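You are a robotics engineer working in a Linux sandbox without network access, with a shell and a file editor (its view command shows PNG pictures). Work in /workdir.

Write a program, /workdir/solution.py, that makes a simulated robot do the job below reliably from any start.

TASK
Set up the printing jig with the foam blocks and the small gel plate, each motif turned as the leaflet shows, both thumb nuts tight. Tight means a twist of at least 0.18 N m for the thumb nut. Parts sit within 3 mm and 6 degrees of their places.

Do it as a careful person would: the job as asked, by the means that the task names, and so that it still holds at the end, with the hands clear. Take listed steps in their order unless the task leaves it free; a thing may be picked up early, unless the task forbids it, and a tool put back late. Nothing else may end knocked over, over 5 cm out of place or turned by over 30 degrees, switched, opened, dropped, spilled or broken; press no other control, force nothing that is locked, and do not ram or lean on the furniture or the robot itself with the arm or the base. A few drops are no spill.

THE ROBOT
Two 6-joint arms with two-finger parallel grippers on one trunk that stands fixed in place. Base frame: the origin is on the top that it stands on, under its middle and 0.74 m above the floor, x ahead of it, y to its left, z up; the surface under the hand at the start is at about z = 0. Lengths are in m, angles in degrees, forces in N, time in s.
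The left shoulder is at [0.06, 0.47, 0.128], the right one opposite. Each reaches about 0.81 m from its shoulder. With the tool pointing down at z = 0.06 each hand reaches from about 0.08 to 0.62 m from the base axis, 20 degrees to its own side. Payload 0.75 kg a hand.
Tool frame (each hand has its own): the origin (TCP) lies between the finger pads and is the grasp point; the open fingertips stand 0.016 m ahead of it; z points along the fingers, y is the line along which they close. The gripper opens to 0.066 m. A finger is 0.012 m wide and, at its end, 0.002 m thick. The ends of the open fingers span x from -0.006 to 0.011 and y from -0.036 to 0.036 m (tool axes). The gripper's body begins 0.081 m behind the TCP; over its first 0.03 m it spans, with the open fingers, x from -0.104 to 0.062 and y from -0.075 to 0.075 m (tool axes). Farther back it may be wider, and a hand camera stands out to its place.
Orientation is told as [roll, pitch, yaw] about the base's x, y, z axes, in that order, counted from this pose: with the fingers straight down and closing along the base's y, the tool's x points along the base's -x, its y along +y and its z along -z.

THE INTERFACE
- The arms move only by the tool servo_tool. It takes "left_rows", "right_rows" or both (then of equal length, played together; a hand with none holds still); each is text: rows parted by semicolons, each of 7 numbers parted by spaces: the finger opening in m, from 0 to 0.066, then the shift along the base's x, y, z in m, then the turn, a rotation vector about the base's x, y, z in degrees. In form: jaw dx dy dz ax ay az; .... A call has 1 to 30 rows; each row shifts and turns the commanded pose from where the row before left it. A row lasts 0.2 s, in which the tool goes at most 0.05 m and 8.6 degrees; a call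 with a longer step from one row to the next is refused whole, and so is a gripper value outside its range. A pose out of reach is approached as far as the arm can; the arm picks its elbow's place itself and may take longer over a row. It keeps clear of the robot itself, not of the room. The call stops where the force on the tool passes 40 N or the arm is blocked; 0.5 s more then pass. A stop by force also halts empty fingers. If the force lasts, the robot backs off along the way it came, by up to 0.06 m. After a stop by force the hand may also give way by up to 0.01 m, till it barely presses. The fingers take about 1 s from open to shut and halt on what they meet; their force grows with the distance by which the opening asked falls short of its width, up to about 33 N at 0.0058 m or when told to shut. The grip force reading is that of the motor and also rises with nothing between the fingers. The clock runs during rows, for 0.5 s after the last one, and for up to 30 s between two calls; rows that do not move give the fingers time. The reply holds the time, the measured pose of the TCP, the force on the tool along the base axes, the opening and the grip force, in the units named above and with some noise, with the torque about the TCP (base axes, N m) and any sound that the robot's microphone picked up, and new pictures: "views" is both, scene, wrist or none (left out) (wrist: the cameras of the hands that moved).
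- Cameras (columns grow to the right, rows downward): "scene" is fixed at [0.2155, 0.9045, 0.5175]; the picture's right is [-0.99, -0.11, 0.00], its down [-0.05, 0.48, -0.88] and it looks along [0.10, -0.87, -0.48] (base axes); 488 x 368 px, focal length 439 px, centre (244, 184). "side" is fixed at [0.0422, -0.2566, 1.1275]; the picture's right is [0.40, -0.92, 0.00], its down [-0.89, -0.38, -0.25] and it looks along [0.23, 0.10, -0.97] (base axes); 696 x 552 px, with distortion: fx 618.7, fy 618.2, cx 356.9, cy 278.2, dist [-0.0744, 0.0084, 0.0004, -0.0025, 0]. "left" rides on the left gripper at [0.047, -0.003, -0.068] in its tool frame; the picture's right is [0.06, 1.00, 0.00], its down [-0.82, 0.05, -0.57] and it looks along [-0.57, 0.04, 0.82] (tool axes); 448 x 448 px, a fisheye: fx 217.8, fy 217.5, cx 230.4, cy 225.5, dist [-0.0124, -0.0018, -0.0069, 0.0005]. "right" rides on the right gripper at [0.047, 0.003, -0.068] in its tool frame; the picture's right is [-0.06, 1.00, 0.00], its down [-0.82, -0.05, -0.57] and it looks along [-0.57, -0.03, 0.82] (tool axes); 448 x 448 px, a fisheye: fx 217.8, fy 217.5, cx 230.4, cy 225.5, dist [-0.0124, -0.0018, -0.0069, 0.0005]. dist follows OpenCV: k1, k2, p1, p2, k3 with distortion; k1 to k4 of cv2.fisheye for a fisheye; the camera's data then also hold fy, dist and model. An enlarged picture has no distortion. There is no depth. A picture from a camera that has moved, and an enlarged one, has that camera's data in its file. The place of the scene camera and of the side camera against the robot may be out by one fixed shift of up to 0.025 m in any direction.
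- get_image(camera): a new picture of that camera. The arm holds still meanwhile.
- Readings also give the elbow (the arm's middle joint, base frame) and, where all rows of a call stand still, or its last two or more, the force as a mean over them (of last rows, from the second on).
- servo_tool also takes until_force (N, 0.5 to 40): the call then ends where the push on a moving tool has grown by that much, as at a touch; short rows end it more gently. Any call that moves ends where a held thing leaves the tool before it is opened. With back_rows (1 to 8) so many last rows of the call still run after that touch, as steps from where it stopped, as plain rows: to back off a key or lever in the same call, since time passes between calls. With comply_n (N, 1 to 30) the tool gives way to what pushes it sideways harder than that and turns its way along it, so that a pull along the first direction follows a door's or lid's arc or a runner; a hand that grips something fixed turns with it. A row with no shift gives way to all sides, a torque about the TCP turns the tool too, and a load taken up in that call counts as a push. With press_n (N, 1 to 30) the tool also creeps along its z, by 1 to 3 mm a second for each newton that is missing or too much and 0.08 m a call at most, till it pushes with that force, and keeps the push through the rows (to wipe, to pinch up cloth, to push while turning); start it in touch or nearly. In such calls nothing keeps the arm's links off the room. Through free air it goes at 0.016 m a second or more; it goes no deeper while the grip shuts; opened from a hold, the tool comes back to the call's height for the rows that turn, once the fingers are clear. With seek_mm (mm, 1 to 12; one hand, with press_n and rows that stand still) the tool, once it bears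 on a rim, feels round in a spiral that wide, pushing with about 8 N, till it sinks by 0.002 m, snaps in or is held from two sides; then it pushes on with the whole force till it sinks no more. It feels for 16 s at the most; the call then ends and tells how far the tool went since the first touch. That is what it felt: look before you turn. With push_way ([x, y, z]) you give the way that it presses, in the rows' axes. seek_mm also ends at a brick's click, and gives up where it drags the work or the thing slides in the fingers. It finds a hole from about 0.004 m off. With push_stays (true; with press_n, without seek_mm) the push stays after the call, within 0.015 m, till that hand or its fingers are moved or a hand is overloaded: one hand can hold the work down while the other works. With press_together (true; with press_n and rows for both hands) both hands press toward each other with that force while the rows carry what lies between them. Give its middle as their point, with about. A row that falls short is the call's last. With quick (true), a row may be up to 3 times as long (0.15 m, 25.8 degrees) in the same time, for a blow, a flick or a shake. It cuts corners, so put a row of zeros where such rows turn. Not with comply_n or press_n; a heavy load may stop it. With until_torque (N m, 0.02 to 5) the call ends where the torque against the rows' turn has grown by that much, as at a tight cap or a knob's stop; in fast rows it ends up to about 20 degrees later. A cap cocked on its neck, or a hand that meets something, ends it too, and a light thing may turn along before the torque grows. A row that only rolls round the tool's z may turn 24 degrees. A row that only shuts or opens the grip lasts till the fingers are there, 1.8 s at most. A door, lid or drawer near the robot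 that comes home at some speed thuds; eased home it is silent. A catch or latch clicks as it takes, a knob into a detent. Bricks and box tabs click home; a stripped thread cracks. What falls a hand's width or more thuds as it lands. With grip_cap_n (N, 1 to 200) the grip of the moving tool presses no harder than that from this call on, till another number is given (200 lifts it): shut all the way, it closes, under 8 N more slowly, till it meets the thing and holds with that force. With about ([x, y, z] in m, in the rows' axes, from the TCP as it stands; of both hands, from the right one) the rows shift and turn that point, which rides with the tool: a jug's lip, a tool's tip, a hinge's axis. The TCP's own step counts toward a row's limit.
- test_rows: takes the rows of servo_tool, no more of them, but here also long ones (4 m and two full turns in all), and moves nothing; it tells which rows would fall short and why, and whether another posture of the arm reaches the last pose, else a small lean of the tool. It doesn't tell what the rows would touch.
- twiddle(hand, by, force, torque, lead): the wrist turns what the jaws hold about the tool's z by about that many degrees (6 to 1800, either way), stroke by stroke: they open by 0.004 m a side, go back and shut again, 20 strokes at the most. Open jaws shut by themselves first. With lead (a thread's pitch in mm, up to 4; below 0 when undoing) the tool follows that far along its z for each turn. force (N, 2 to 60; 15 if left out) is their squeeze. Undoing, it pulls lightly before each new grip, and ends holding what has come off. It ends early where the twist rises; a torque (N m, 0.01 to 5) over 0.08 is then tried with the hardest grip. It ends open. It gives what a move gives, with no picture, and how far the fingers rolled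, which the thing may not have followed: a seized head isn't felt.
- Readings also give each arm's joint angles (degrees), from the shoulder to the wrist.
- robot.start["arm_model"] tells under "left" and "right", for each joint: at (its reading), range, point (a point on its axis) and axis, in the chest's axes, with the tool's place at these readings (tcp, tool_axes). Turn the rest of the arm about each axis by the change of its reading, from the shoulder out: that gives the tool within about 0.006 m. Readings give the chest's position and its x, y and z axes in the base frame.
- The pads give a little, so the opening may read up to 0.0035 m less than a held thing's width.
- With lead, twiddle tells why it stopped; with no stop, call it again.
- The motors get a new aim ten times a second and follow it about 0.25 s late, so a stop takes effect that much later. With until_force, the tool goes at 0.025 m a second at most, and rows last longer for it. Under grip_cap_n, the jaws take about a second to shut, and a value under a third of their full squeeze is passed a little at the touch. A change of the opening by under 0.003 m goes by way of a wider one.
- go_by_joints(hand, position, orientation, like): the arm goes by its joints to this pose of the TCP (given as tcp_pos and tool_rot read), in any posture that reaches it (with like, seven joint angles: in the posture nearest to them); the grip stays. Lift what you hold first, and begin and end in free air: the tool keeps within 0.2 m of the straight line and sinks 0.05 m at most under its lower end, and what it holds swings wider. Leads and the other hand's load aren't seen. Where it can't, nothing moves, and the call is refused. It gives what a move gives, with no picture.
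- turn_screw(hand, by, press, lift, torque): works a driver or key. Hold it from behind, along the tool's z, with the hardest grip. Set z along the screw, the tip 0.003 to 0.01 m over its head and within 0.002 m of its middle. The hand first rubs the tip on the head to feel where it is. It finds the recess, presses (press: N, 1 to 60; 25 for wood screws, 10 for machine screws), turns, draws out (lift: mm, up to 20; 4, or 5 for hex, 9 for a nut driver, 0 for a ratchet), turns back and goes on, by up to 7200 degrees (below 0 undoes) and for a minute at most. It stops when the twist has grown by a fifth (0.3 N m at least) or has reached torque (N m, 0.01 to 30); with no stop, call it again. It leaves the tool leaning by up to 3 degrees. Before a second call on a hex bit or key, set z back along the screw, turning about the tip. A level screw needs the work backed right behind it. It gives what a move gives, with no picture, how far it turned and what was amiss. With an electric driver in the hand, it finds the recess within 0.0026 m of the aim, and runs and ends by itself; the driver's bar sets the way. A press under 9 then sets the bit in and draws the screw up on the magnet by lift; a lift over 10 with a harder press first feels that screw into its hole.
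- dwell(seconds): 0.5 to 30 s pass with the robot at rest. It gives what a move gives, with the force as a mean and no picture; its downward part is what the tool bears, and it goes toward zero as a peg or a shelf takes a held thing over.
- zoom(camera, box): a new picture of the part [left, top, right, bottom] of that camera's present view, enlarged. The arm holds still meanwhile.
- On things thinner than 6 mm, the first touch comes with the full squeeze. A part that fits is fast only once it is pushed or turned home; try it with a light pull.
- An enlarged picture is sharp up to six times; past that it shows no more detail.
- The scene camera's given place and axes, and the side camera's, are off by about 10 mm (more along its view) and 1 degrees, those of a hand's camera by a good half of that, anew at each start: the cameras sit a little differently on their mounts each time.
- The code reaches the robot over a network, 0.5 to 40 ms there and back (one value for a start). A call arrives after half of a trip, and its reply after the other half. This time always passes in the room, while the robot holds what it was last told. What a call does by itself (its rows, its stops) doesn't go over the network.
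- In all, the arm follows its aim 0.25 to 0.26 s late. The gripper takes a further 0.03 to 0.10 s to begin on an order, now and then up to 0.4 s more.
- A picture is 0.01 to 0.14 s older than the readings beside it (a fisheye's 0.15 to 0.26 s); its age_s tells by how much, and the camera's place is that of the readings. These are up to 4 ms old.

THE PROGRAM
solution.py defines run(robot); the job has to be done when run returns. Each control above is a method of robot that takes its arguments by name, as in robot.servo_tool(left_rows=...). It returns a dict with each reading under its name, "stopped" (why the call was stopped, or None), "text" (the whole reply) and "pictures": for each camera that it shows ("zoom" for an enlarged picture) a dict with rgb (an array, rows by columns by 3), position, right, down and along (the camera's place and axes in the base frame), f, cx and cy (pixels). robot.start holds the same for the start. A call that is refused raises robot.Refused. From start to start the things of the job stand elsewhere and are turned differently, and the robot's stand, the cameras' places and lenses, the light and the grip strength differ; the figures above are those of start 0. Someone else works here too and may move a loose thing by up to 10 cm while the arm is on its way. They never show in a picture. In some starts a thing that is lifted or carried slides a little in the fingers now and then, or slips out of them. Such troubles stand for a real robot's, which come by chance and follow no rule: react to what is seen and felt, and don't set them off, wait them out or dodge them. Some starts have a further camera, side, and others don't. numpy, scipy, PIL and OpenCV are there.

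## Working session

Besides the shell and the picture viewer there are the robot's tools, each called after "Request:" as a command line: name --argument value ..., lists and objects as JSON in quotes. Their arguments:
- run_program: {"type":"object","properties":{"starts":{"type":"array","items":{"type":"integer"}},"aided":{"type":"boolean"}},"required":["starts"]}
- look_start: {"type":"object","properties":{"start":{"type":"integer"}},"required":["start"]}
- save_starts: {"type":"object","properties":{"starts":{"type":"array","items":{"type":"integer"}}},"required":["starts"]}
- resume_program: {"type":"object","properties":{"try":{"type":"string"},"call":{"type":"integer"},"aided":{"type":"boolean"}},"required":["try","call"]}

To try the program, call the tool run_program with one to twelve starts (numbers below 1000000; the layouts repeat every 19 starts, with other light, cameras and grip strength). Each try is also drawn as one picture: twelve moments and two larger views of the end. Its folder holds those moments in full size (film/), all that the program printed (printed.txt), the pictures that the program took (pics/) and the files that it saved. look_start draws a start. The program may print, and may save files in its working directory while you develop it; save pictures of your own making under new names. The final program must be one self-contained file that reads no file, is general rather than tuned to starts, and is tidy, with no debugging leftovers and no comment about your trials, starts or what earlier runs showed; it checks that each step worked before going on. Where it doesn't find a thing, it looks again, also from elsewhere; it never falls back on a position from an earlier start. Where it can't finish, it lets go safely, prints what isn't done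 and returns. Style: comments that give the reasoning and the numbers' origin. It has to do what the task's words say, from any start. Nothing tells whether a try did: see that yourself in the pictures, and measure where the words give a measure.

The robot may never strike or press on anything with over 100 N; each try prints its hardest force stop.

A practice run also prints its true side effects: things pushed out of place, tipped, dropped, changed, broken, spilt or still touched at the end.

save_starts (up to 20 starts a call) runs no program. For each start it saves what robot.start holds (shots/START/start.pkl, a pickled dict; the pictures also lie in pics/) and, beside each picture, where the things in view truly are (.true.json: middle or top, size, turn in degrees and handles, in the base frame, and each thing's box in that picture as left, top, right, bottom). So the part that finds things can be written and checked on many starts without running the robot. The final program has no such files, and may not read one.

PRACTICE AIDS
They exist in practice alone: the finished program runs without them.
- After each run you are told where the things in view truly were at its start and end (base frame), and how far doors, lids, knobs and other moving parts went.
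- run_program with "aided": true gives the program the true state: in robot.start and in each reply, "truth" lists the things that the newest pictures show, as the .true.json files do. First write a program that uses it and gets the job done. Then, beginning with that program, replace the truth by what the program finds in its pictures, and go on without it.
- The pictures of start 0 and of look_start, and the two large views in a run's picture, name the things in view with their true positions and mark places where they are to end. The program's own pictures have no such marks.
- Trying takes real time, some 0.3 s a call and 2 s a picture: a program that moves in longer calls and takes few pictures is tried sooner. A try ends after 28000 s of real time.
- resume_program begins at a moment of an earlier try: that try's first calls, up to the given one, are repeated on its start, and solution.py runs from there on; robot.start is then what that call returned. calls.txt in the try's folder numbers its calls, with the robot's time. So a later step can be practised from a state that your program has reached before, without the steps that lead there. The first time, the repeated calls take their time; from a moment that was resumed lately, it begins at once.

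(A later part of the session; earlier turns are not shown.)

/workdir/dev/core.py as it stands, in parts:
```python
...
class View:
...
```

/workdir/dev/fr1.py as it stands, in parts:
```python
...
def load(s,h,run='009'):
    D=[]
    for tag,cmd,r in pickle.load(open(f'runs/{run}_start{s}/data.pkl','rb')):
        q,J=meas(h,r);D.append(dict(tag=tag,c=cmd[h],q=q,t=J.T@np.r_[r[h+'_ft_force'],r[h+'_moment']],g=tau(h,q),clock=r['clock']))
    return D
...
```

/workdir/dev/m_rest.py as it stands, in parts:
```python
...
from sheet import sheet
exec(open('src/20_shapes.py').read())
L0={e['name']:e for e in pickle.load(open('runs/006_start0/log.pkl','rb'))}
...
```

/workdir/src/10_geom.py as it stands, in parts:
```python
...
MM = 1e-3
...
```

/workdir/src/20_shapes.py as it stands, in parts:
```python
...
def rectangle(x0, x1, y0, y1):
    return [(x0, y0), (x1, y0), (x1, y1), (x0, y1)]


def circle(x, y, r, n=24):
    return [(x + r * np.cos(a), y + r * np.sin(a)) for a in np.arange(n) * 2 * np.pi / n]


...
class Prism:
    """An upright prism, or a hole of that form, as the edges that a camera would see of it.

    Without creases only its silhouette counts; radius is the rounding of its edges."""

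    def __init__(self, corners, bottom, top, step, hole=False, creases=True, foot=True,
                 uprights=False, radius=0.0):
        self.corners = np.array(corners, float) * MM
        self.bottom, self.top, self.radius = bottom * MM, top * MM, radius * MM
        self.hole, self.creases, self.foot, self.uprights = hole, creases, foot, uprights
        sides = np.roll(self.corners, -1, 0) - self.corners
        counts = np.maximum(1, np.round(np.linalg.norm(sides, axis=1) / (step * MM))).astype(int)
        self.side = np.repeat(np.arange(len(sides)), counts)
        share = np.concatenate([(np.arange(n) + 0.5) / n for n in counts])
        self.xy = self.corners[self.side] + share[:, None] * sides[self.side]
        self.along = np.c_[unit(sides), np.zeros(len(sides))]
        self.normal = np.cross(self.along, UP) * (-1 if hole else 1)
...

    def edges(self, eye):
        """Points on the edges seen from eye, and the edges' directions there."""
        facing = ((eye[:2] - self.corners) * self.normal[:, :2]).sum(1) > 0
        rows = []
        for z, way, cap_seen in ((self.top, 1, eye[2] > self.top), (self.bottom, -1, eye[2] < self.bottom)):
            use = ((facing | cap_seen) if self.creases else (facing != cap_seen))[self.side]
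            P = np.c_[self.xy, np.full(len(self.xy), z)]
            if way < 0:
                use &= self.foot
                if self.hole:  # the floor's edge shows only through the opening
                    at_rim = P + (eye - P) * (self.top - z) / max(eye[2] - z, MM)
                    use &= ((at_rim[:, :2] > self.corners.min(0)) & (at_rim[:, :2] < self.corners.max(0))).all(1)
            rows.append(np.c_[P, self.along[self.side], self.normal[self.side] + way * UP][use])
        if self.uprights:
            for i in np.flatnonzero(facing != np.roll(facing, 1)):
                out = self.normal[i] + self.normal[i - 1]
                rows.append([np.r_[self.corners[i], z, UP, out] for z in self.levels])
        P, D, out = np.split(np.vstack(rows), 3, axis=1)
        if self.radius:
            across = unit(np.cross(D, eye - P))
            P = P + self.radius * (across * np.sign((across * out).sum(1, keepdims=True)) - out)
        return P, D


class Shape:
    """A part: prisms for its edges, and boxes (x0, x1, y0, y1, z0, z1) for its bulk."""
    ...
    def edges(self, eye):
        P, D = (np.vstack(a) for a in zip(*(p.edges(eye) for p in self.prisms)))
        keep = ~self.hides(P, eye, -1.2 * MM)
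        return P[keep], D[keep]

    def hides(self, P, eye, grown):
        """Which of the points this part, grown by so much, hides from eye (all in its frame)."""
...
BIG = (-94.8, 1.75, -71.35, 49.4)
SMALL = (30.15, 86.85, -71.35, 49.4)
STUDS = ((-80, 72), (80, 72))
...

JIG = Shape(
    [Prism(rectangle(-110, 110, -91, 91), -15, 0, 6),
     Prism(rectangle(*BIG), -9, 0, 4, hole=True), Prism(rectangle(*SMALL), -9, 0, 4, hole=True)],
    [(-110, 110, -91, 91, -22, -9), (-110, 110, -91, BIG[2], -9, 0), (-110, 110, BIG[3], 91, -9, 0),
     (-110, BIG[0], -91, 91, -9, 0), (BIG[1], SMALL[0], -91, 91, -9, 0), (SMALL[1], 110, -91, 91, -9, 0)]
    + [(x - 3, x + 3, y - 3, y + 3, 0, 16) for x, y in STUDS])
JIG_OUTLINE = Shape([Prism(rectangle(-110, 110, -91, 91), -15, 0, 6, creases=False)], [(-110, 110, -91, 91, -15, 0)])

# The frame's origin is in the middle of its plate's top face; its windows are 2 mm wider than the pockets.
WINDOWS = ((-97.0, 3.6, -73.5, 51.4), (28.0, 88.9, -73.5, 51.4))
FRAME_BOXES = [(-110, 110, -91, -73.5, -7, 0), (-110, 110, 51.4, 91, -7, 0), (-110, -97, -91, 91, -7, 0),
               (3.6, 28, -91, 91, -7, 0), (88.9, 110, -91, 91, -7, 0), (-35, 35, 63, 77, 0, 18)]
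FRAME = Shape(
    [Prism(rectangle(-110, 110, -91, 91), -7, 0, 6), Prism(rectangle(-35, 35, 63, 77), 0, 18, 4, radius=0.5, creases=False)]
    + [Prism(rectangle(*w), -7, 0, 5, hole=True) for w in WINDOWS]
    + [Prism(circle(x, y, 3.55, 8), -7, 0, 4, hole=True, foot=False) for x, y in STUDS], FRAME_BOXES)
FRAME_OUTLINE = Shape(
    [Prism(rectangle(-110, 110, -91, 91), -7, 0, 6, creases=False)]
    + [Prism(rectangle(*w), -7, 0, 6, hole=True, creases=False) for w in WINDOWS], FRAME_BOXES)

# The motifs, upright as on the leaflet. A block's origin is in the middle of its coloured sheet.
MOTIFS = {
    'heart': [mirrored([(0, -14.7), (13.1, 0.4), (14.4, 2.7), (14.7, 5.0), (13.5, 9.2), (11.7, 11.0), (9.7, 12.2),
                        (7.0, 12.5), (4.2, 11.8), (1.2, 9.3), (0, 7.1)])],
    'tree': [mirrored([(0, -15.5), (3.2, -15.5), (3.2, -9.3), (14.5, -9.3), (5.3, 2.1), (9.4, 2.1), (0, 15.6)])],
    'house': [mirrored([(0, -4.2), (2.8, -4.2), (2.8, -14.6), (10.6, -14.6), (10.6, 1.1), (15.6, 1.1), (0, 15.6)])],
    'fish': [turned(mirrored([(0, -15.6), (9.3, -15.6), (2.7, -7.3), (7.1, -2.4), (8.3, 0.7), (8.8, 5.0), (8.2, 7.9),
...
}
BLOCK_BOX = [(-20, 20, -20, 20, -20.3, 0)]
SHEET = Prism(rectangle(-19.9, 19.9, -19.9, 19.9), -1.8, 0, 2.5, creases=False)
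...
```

View /workdir/dev/s.png

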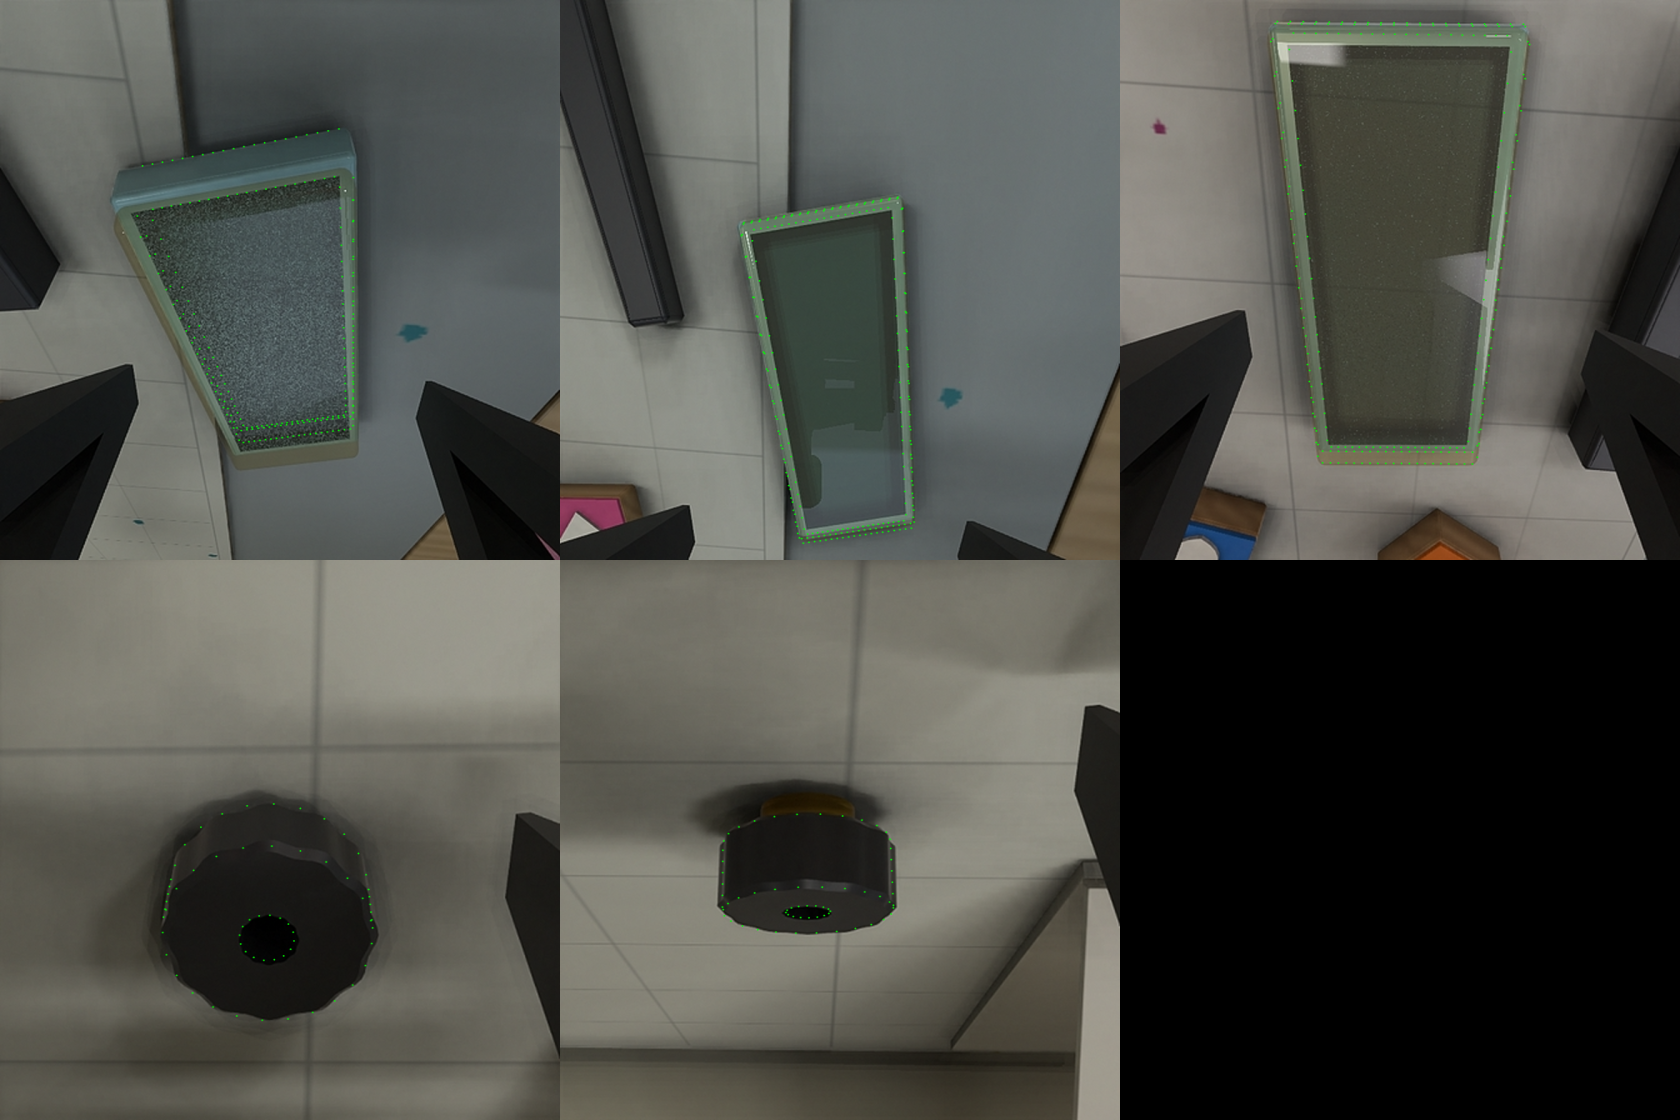

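```bash
cd /workdir; python3 - <<'E'
s=open('src/20_shapes.py').read()
s=s.replace('''    Without creases only its silhouette counts; radius is the rounding of its edges."""

    def __init__(self, corners, bottom, top, step, hole=False, creases=True, foot=True,
                 uprights=False, radius=0.0):
        self.corners = np.array(corners, float) * MM
''','''    Without creases only its silhouette counts; radius is the rounding of its edges. cue names a
    quality of colour (see View.cue) that is greater inside the outline, or outside it if reverse."""

    def __init__(self, corners, bottom, top, step, cue=None, reverse=False, hole=False, creases=False,
                 foot=True, uprights=False, radius=0.0):
        self.corners = np.array(corners, float) * MM
        self.cue, self.sense = cue, -1 if reverse else 1
''')
s=s.replace('''        """Points on the edges seen from eye, and the edges' directions there."""''','''        """Points on the edges seen from eye, the edges' directions, and directions out of the outline."""''')
s=s.replace('''        return P, D


class Shape:''','''        return P, D, out * (-1 if self.hole else 1)


class Shape:''')
s=s.replace('''    def edges(self, eye):
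        P, D = (np.vstack(a) for a in zip(*(p.edges(eye) for p in self.prisms)))
        keep = ~self.hides(P, eye, -1.2 * MM)
        return P[keep], D[keep]
''','''    def edges(self, eye):
        """As Prism.edges, for all that the part doesn't hide itself, with each point's prism."""
        found = [p.edges(eye) for p in self.prisms]
        P, D, out = (np.vstack(a) for a in zip(*found))
        owner = np.repeat(np.arange(len(found)), [len(f[0]) for f in found])
        keep = ~self.hides(P, eye, -1.2 * MM)
        return P[keep], D[keep], out[keep], owner[keep]
''')
a=s.index('JIG = Shape(');
s=s[:a]+'''JIG = Shape(
    [Prism(rectangle(-110, 110, -91, 91), -15, 0, 6, creases=True)]
    + [Prism(rectangle(*p), -9, 0, 4, hole=True, creases=True) for p in (BIG, SMALL)],
    [(-110, 110, -91, 91, -22, -9), (-110, 110, -91, BIG[2], -9, 0), (-110, 110, BIG[3], 91, -9, 0),
     (-110, BIG[0], -91, 91, -9, 0), (BIG[1], SMALL[0], -91, 91, -9, 0), (SMALL[1], 110, -91, 91, -9, 0)]
    + [(x - 3, x + 3, y - 3, y + 3, 0, 16) for x, y in STUDS])
JIG_OUTLINE = Shape([Prism(rectangle(-110, 110, -91, 91), -15, 0, 6, 'wood')], [(-110, 110, -91, 91, -15, 0)])

# The frame's origin is in the middle of its plate's top face; its windows are 2 mm wider than the pockets.
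WINDOWS = ((-97.0, 3.6, -73.5, 51.4), (28.0, 88.9, -73.5, 51.4))
FRAME_BOXES = [(-110, 110, -91, -73.5, -7, 0), (-110, 110, 51.4, 91, -7, 0), (-110, -97, -91, 91, -7, 0),
               (3.6, 28, -91, 91, -7, 0), (88.9, 110, -91, 91, -7, 0), (-35, 35, 63, 77, 0, 18)]
FRAME = Shape(
    [Prism(rectangle(-110, 110, -91, 91), -7, 0, 5, creases=True),
     Prism(rectangle(-35, 35, 63, 77), 0, 18, 4, 'frame', reverse=True, radius=0.5)]
    + [Prism(rectangle(*w), -7, 0, 5, hole=True, creases=True) for w in WINDOWS]
    + [Prism(circle(x, y, 3.55, 10), -7, 0, 4, hole=True, creases=True, foot=False) for x, y in STUDS], FRAME_BOXES)
FRAME_OUTLINE = Shape(
    [Prism(rectangle(-110, 110, -91, 91), -7, 0, 6, 'frame')]
    + [Prism(rectangle(*w), -7, 0, 6, 'frame', reverse=True, hole=True) for w in WINDOWS], FRAME_BOXES)

'''+s[s.index('# The motifs, upright'):s.index('BLOCK_BOX =')]+'''BLOCKS = {name: Shape([Prism(rectangle(-19.9, 19.9, -19.9, 19.9), -1.8, 0, 2.5, name)]
                      + [Prism(m, 0, 1.7, 2.5, name, reverse=True) for m in motif], [(-20, 20, -20, 20, -20.3, 0)])
          for name, motif in MOTIFS.items()}

# The bar's origin is in the middle of its top; the gel plate's is on its carrier, under the clear gel,
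# where a darker rectangle shows.
BAR = Shape([Prism(rectangle(-8, 8, -59, 59), -20.5, 0, 2.5, 'dark', uprights=True, radius=1.5)],
            [(-8, 8, -59, 59, -20.5, 0)])
GEL = Shape([Prism(rectangle(-28, 28, -60, 60), -16, 0, 3, 'gel', uprights=True, radius=1.2),
             Prism(rectangle(-25, 25, -57, 57), 0, 0, 3, 'dark', foot=False, creases=True)],
            [(-28, 28, -60, 60, -16, 0)])

# The nut's origin is in the middle of its knob's top; the brass collar is below the knob.
NUT = Shape([Prism(circle(0, 0, 12.6), -10, 0, 2.5, 'knob', uprights=True),
             Prism(circle(0, 0, 6.5, 16), -16, -10, 2.5, 'brass', uprights=True)],
            [(-12, 12, -7, 7, -10, 0), (-7, 7, -12, 12, -10, 0), (-10, 10, -10, 10, -10, 0), (-5, 5, -5, 5, -16, -10)])

'''
open('src/20_shapes.py','w').write(s)
E
cat > dev/col.py <<'E'
exec(open('/workdir/dev/core.py').read())
M=pickle.load(open('dev/motif.pkl','rb'))
L0={e['name']:e for e in pickle.load(open('runs/006_start0/log.pkl','rb'))}
def ch(c,w):
    c=np.array(c,float)/w;return (c-c.mean())/(c.sum()+.15),c.mean()
def at(n,x,y,r=3): return np.median(L0[n]['pic']['rgb'][y-r:y+r+1,x-r:x+r+1].reshape(-1,3),0)
for n,p in(('heartT',(300,60)),('treeT',(300,440)),('fishT',(60,100)),('moonT',(400,150)),('boatT',(100,100)),('gelT',(120,300)),('jig0',(100,30)),('nut0',(100,60)),('frame0',(330,240))): print(n,at(n,*p))
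w=np.array([150,150,135.])
for n,im in M.items(): c=np.median(im[15:35,30:370].reshape(-1,3),0);print(n,c,ch(c,w))
for k,n,p in(('wood','jig0',(220,200)),('side','heartS',(180,190)),('red','frame0',(240,150)),('brass','nutE1',(170,205)),('knob','nut0',(250,300)),('table','treeT',(100,80)),('carrier','gelS',(190,125)),('bar','barT',(215,280))): print(k,at(n,*p),ch(at(n,*p),w))
E
python3 dev/col.py
```

```text
heartT [146. 148. 139.]
treeT [119. 120. 111.]
fishT [124. 124. 116.]
moonT [162. 165. 156.]
boatT [159. 159. 148.]
gelT [141. 144. 137.]
jig0 [137. 135. 123.]
nut0 [130. 128. 117.]
frame0 [143. 142. 131.]
heart [143.  57.  91.] (array([ 0.13, -0.13,  0.  ]), np.float64(0.6691358024691358))
tree [33. 86. 42.] (array([-0.12,  0.16, -0.05]), np.float64(0.3681481481481481))
house [162. 134.  25.] (array([ 0.16,  0.08, -0.23]), np.float64(0.7195061728395062))
fish [ 30.  74. 125.] (array([-0.19, -0.03,  0.22]), np.float64(0.5397530864197532))
moon [69. 44. 99.] (array([-0.02, -0.12,  0.15]), np.float64(0.4955555555555556))
boat [173.  87.  27.] (array([ 0.24, -0.03, -0.21]), np.float64(0.6444444444444445))
wood [109.  89.  62.] (array([ 0.07,  0.  , -0.07]), np.float64(0.5930864197530864))
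side [74. 56. 34.] (array([ 0.09,  0.  , -0.1 ]), np.float64(0.3728395061728395))
red [117.  51.  47.] (array([ 0.18, -0.09, -0.09]), np.float64(0.4893827160493827))
brass [70. 54. 16.] (array([ 0.14,  0.04, -0.18]), np.float64(0.3150617283950617))
knob [22. 21. 19.] (array([ 0.01, -0.  , -0.  ]), np.float64(0.14246913580246914))
table [107. 113. 108.] (array([-0.02, -0.  ,  0.02]), np.float64(0.7555555555555555))
carrier [56. 73. 73.] (array([-0.06,  0.01,  0.05]), np.float64(0.4669135802469136))
bar [57. 58. 58.] (array([-0.01, -0.01,  0.02]), np.float64(0.3987654320987654))
```

```bash
cd /workdir && ls -la . src dev runs | head -120
```

```text
.:
total 44
drwxr-xr-x  8 agent agent 4096 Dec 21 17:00 .
drwxr-xr-x 22 root  root  4096 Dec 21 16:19 ..
drwxr-xr-x  2 agent agent 4096 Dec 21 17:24 dev
drwxr-xr-x  2 agent agent 4096 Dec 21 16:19 pics
drwxr-xr-x 17 agent agent 4096 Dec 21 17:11 runs
drwxr-xr-x 21 agent agent 4096 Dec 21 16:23 shots
-rw-r--r--  1 agent agent 5324 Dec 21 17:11 solution.py
drwxr-xr-x  2 agent agent 4096 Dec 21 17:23 src
drwxr-xr-x  3 agent agent 4096 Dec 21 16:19 start0

dev:
total 96408
drwxr-xr-x 2 agent agent     4096 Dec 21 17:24 .
drwxr-xr-x 8 agent agent     4096 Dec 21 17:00 ..
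-rw-r--r-- 1 agent agent     1586 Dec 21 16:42 base0.py
-rw-r--r-- 1 agent agent   707298 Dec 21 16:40 cal1.pkl
-rw-r--r-- 1 agent agent      722 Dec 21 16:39 cal1.py
-rw-r--r-- 1 agent agent      919 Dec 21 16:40 cal2.py
-rw-r--r-- 1 agent agent     1750 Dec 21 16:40 cal3.py
-rw-r--r-- 1 agent agent      731 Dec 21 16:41 cal4.py
-rw-r--r-- 1 agent agent   706981 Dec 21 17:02 cal5.pkl
-rw-r--r-- 1 agent agent      916 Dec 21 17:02 cal5.py
-rw-r--r-- 1 agent agent     1466 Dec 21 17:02 cal6.py
-rw-r--r-- 1 agent agent      921 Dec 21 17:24 col.py
-rw-r--r-- 1 agent agent     5125 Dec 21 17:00 core.py
-rw-r--r-- 1 agent agent      678 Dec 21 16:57 fing.pkl
-rw-r--r-- 1 agent agent      891 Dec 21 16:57 fing1.py
-rw-r--r-- 1 agent agent     2662 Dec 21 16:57 fing2.py
-rw-r--r-- 1 agent agent     6441 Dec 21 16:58 fing3.pkl
-rw-r--r-- 1 agent agent     1690 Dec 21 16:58 fing3.py
-rw-r--r-- 1 agent agent     1958 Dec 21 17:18 fr1.py
-rw-r--r-- 1 agent agent      246 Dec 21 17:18 fr2.py
-rw-r--r-- 1 agent agent     2057 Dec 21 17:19 fr3.py
-rw-r--r-- 1 agent agent  7898912 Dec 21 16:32 jigfit.pkl
-rw-r--r-- 1 agent agent     1008 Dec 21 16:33 kin0.py
-rw-r--r-- 1 agent agent  2338956 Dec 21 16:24 leaf.png
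-rw-r--r-- 1 agent agent      735 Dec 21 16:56 leaf.py
-rw-r--r-- 1 agent agent     1956 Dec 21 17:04 m_blk.py
-rw-r--r-- 1 agent agent     1616 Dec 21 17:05 m_blk2.py
-rw-r--r-- 1 agent agent     1452 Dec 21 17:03 m_frame.py
-rw-r--r-- 1 agent agent 72267540 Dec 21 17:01 m_jig.pkl
-rw-r--r-- 1 agent agent     1219 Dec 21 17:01 m_jig.py
-rw-r--r-- 1 agent agent     1017 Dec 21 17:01 m_jig2.py
-rw-r--r-- 1 agent agent     1376 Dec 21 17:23 m_rest.py
-rw-r--r-- 1 agent agent   696190 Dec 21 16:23 m_scene0.jpg
-rw-r--r-- 1 agent agent   666182 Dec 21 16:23 m_scene10.jpg
-rw-r--r-- 1 agent agent   719669 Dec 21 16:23 m_side0.jpg
-rw-r--r-- 1 agent agent   646132 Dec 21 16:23 m_side10.jpg
-rw-r--r-- 1 agent agent     1409 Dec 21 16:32 meas_jig.py
-rw-r--r-- 1 agent agent      748 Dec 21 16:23 mont.py
-rw-r--r-- 1 agent agent  2880454 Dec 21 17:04 motif.pkl
-rw-r--r-- 1 agent agent  1623063 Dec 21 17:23 s.png
-rw-r--r-- 1 agent agent  3489881 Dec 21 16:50 s1.png
-rw-r--r-- 1 agent agent  3861688 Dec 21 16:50 s2.png
-rw-r--r-- 1 agent agent      609 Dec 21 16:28 sheet.py
-rw-r--r-- 1 agent agent    47838 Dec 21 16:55 truth.pkl
-rw-r--r-- 1 agent agent      705 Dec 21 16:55 truth.py
-rw-r--r-- 1 agent agent     4908 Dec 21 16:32 vis0.py

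runs:
total 68
drwxr-xr-x 17 agent agent 4096 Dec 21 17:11 .
drwxr-xr-x  8 agent agent 4096 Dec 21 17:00 ..
drwxr-xr-x  4 agent agent 4096 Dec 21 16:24 002_start0
drwxr-xr-x  4 agent agent 4096 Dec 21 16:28 003_start5
drwxr-xr-x  4 agent agent 4096 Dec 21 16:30 004_start5
drwxr-xr-x  4 agent agent 4096 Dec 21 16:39 005_start16
drwxr-xr-x  4 agent agent 4096 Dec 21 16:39 005_start5
drwxr-xr-x  4 agent agent 4096 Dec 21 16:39 005_start6
drwxr-xr-x  4 agent agent 4096 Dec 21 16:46 006_start0
drwxr-xr-x  4 agent agent 4096 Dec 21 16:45 006_start6
drwxr-xr-x  4 agent agent 4096 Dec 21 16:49 007_start5
drwxr-xr-x  4 agent agent 4096 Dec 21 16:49 007_start6
drwxr-xr-x  4 agent agent 4096 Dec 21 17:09 008_start16
drwxr-xr-x  4 agent agent 4096 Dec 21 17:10 008_start5
drwxr-xr-x  4 agent agent 4096 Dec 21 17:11 008_start6
drwxr-xr-x  4 agent agent 4096 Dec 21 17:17 009_start5
drwxr-xr-x  4 agent agent 4096 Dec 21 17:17 009_start6

src:
total 24
drwxr-xr-x 2 agent agent 4096 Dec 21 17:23 .
drwxr-xr-x 8 agent agent 4096 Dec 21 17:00 ..
-rw-r--r-- 1 agent agent 1647 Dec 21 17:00 10_geom.py
-rw-r--r-- 1 agent agent 9432 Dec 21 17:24 20_shapes.py
```

```bash
cd /workdir && cat src/10_geom.py && cat src/20_shapes.py
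```

```text
import numpy as np
import cv2
from scipy.optimize import least_squares
from scipy.spatial.transform import Rotation

MM = 1e-3
DEG = np.pi / 180
UP = np.array([0.0, 0.0, 1.0])


# ---------------------------------------------------------------- rigid motions

def pose(R=None, p=(0, 0, 0)):
    T = np.eye(4)
    if R is not None:
        T[:3, :3] = R
    T[:3, 3] = p
    return T


def shift(x=0.0, y=0.0, z=0.0):
    return pose(None, (x, y, z))


def rx(a):
    c, s = np.cos(a), np.sin(a)
    return np.array([[1, 0, 0], [0, c, -s], [0, s, c]])


def ry(a):
    c, s = np.cos(a), np.sin(a)
    return np.array([[c, 0, s], [0, 1, 0], [-s, 0, c]])


def rz(a):
    c, s = np.cos(a), np.sin(a)
    return np.array([[c, -s, 0], [s, c, 0], [0, 0, 1]])


def inv(T):
    R = T[:3, :3].T
    return pose(R, -R @ T[:3, 3])


def apply(T, P):
    return np.asarray(P) @ T[:3, :3].T + T[:3, 3]


def rotvec(R):
    return Rotation.from_matrix(R).as_rotvec()


def twist(x):
    """The motion with rotation vector x[:3] and shift x[3:]."""
    return pose(cv2.Rodrigues(np.asarray(x[:3], float))[0], x[3:6])


def untwist(T):
    return np.r_[rotvec(T[:3, :3]), T[:3, 3]]


def blend(A, B, s):
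    """The pose at share s of the straight way from A to B."""
    return A @ twist(s * untwist(inv(A) @ B))


def yaw_of(T):
    return np.arctan2(T[1, 0], T[0, 0])


def tilt_of(T):
    return np.arccos(np.clip(T[2, 2], -1, 1))


def flat(x, y, z, yaw):
    return pose(rz(yaw), (x, y, z))


def wrap(a, period=2 * np.pi):
    return (a + period / 2) % period - period / 2


def unit(v):
    return v / (np.linalg.norm(v, axis=-1, keepdims=True) + 1e-12)


# ---------------------------------------------------------------- the parts
# Sizes are in mm, measured once from close pictures of the parts. Each part's frame has z up.
# The jig's has its origin in the middle of its top face, x to the small pocket, y to the studs.

def rectangle(x0, x1, y0, y1):
    return [(x0, y0), (x1, y0), (x1, y1), (x0, y1)]


def circle(x, y, r, n=24):
    return [(x + r * np.cos(a), y + r * np.sin(a)) for a in np.arange(n) * 2 * np.pi / n]


def mirrored(half):
    """A whole outline from its right half, which runs upward and begins and ends on x = 0."""
    return half + [(-x, y) for x, y in half[-2:0:-1]]


def turned(outline):
    """An outline turned a quarter turn clockwise."""
    return [(y, -x) for x, y in outline]


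class Prism:
    """An upright prism, or a hole of that form, as the edges that a camera would see of it.

    Without creases only its silhouette counts; radius is the rounding of its edges. cue names a
    quality of colour (see View.cue) that is greater inside the outline, or outside it if reverse."""

    def __init__(self, corners, bottom, top, step, cue=None, reverse=False, hole=False, creases=False,
                 foot=True, uprights=False, radius=0.0):
        self.corners = np.array(corners, float) * MM
        self.cue, self.sense = cue, -1 if reverse else 1
        self.bottom, self.top, self.radius = bottom * MM, top * MM, radius * MM
        self.hole, self.creases, self.foot, self.uprights = hole, creases, foot, uprights
        sides = np.roll(self.corners, -1, 0) - self.corners
        counts = np.maximum(1, np.round(np.linalg.norm(sides, axis=1) / (step * MM))).astype(int)
        self.side = np.repeat(np.arange(len(sides)), counts)
        share = np.concatenate([(np.arange(n) + 0.5) / n for n in counts])
        self.xy = self.corners[self.side] + share[:, None] * sides[self.side]
        self.along = np.c_[unit(sides), np.zeros(len(sides))]
        self.normal = np.cross(self.along, UP) * (-1 if hole else 1)
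        n = max(2, round((top - bottom) / step))
        self.levels = self.bottom + (self.top - self.bottom) * (np.arange(n) + 0.5) / n

    def edges(self, eye):
        """Points on the edges seen from eye, the edges' directions, and directions out of the outline."""
        facing = ((eye[:2] - self.corners) * self.normal[:, :2]).sum(1) > 0
        rows = []
        for z, way, cap_seen in ((self.top, 1, eye[2] > self.top), (self.bottom, -1, eye[2] < self.bottom)):
            use = ((facing | cap_seen) if self.creases else (facing != cap_seen))[self.side]
            P = np.c_[self.xy, np.full(len(self.xy), z)]
            if way < 0:
                use &= self.foot
                if self.hole:  # the floor's edge shows only through the opening
                    at_rim = P + (eye - P) * (self.top - z) / max(eye[2] - z, MM)
                    use &= ((at_rim[:, :2] > self.corners.min(0)) & (at_rim[:, :2] < self.corners.max(0))).all(1)
            rows.append(np.c_[P, self.along[self.side], self.normal[self.side] + way * UP][use])
        if self.uprights:
            for i in np.flatnonzero(facing != np.roll(facing, 1)):
                out = self.normal[i] + self.normal[i - 1]
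                rows.append([np.r_[self.corners[i], z, UP, out] for z in self.levels])
        P, D, out = np.split(np.vstack(rows), 3, axis=1)
        if self.radius:
            across = unit(np.cross(D, eye - P))
            P = P + self.radius * (across * np.sign((across * out).sum(1, keepdims=True)) - out)
        return P, D, out * (-1 if self.hole else 1)


class Shape:
    """A part: prisms for its edges, and boxes (x0, x1, y0, y1, z0, z1) for its bulk."""

    def __init__(self, prisms, boxes):
        self.prisms = prisms
        self.boxes = np.array(boxes, float).reshape(-1, 3, 2) * MM
        self.low, self.high = self.boxes[:, :, 0].min(0), self.boxes[:, :, 1].max(0)

    def edges(self, eye):
        """As Prism.edges, for all that the part doesn't hide itself, with each point's prism."""
        found = [p.edges(eye) for p in self.prisms]
        P, D, out = (np.vstack(a) for a in zip(*found))
        owner = np.repeat(np.arange(len(found)), [len(f[0]) for f in found])
        keep = ~self.hides(P, eye, -1.2 * MM)
        return P[keep], D[keep], out[keep], owner[keep]

    def hides(self, P, eye, grown):
        """Which of the points this part, grown by so much, hides from eye (all in its frame)."""
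        ray = (eye - P)[:, None]
        ray = np.where(np.abs(ray) < 1e-9, 1e-9, ray)
        a = (self.boxes[:, :, 0] - grown - P[:, None]) / ray
        b = (self.boxes[:, :, 1] + grown - P[:, None]) / ray
        enter, leave = np.minimum(a, b).max(2), np.maximum(a, b).min(2)
        return ((enter < leave) & (leave > 0) & (enter < 1)).any(1)

    def distance(self, P):
        """Distance of points (in its frame) from the part; negative inside it."""
        d = np.maximum(self.boxes[:, :, 0] - P[:, None], P[:, None] - self.boxes[:, :, 1])
        return (np.linalg.norm(np.maximum(d, 0), axis=2) + np.minimum(d.max(2), 0)).min(1)

    def points(self, step=12 * MM):
        """A grid of points over the part's boxes."""
        return np.vstack([grid(box, step) for box in self.boxes])


def grid(box, step):
    axes = [np.linspace(a, b, int(np.ceil((b - a) / step)) + 1) for a, b in box]
    return np.stack(np.meshgrid(*axes), -1).reshape(-1, 3)


BOARD_Z = 6 * MM             # the work board's top over the table
JIG_Z = BOARD_Z + 22 * MM    # the jig's top
DEPTH = 9 * MM               # of both pockets
BIG = (-94.8, 1.75, -71.35, 49.4)
SMALL = (30.15, 86.85, -71.35, 49.4)
STUDS = ((-80, 72), (80, 72))
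STUD_TOP = 16 * MM
PLATE = 8 * MM               # the frame's thickness

JIG = Shape(
    [Prism(rectangle(-110, 110, -91, 91), -15, 0, 6, creases=True)]
    + [Prism(rectangle(*p), -9, 0, 4, hole=True, creases=True) for p in (BIG, SMALL)],
    [(-110, 110, -91, 91, -22, -9), (-110, 110, -91, BIG[2], -9, 0), (-110, 110, BIG[3], 91, -9, 0),
     (-110, BIG[0], -91, 91, -9, 0), (BIG[1], SMALL[0], -91, 91, -9, 0), (SMALL[1], 110, -91, 91, -9, 0)]
    + [(x - 3, x + 3, y - 3, y + 3, 0, 16) for x, y in STUDS])
JIG_OUTLINE = Shape([Prism(rectangle(-110, 110, -91, 91), -15, 0, 6, 'wood')], [(-110, 110, -91, 91, -15, 0)])

# The frame's origin is in the middle of its plate's top face; its windows are 2 mm wider than the pockets.
WINDOWS = ((-97.0, 3.6, -73.5, 51.4), (28.0, 88.9, -73.5, 51.4))
FRAME_BOXES = [(-110, 110, -91, -73.5, -7, 0), (-110, 110, 51.4, 91, -7, 0), (-110, -97, -91, 91, -7, 0),
               (3.6, 28, -91, 91, -7, 0), (88.9, 110, -91, 91, -7, 0), (-35, 35, 63, 77, 0, 18)]
FRAME = Shape(
    [Prism(rectangle(-110, 110, -91, 91), -7, 0, 5, creases=True),
     Prism(rectangle(-35, 35, 63, 77), 0, 18, 4, 'frame', reverse=True, radius=0.5)]
    + [Prism(rectangle(*w), -7, 0, 5, hole=True, creases=True) for w in WINDOWS]
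    + [Prism(circle(x, y, 3.55, 10), -7, 0, 4, hole=True, creases=True, foot=False) for x, y in STUDS], FRAME_BOXES)
FRAME_OUTLINE = Shape(
    [Prism(rectangle(-110, 110, -91, 91), -7, 0, 6, 'frame')]
    + [Prism(rectangle(*w), -7, 0, 6, 'frame', reverse=True, hole=True) for w in WINDOWS], FRAME_BOXES)

# The motifs, upright as on the leaflet. A block's origin is in the middle of its coloured sheet.
MOTIFS = {
    'heart': [mirrored([(0, -14.7), (13.1, 0.4), (14.4, 2.7), (14.7, 5.0), (13.5, 9.2), (11.7, 11.0), (9.7, 12.2),
                        (7.0, 12.5), (4.2, 11.8), (1.2, 9.3), (0, 7.1)])],
    'tree': [mirrored([(0, -15.5), (3.2, -15.5), (3.2, -9.3), (14.5, -9.3), (5.3, 2.1), (9.4, 2.1), (0, 15.6)])],
    'house': [mirrored([(0, -4.2), (2.8, -4.2), (2.8, -14.6), (10.6, -14.6), (10.6, 1.1), (15.6, 1.1), (0, 15.6)])],
    'fish': [turned(mirrored([(0, -15.6), (9.3, -15.6), (2.7, -7.3), (7.1, -2.4), (8.3, 0.7), (8.8, 5.0), (8.2, 7.9),
                              (6.7, 11.2), (4.2, 13.9), (0, 16.5)]))],
    'moon': [turned(mirrored([(0, -12.8), (4.8, -12.0), (9.0, -9.9), (11.9, -7.0), (13.8, -3.9), (14.9, 0), (15.0, 4.0),
                              (14.2, 7.0), (12.3, 10.8), (10.7, 6.5), (8.9, 3.4), (5.2, 0.3), (0, -0.8)]))],
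    'boat': [[(-9.4, -14.2), (9.4, -14.2), (15.5, -6.1), (-15.5, -6.1)], [(-8.2, -4.0), (11.3, -4.0), (-8.2, 15.5)]],
}
BLOCKS = {name: Shape([Prism(rectangle(-19.9, 19.9, -19.9, 19.9), -1.8, 0, 2.5, name)]
                      + [Prism(m, 0, 1.7, 2.5, name, reverse=True) for m in motif], [(-20, 20, -20, 20, -20.3, 0)])
          for name, motif in MOTIFS.items()}

# The bar's origin is in the middle of its top; the gel plate's is on its carrier, under the clear gel,
# where a darker rectangle shows.
BAR = Shape([Prism(rectangle(-8, 8, -59, 59), -20.5, 0, 2.5, 'dark', uprights=True, radius=1.5)],
            [(-8, 8, -59, 59, -20.5, 0)])
GEL = Shape([Prism(rectangle(-28, 28, -60, 60), -16, 0, 3, 'gel', uprights=True, radius=1.2),
             Prism(rectangle(-25, 25, -57, 57), 0, 0, 3, 'dark', foot=False, creases=True)],
            [(-28, 28, -60, 60, -16, 0)])

# The nut's origin is in the middle of its knob's top; the brass collar is below the knob.
NUT = Shape([Prism(circle(0, 0, 12.6), -10, 0, 2.5, 'knob', uprights=True),
             Prism(circle(0, 0, 6.5, 16), -16, -10, 2.5, 'brass', uprights=True)],
            [(-12, 12, -7, 7, -10, 0), (-7, 7, -12, 12, -10, 0), (-10, 10, -10, 10, -10, 0), (-5, 5, -5, 5, -16, -10)])
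```

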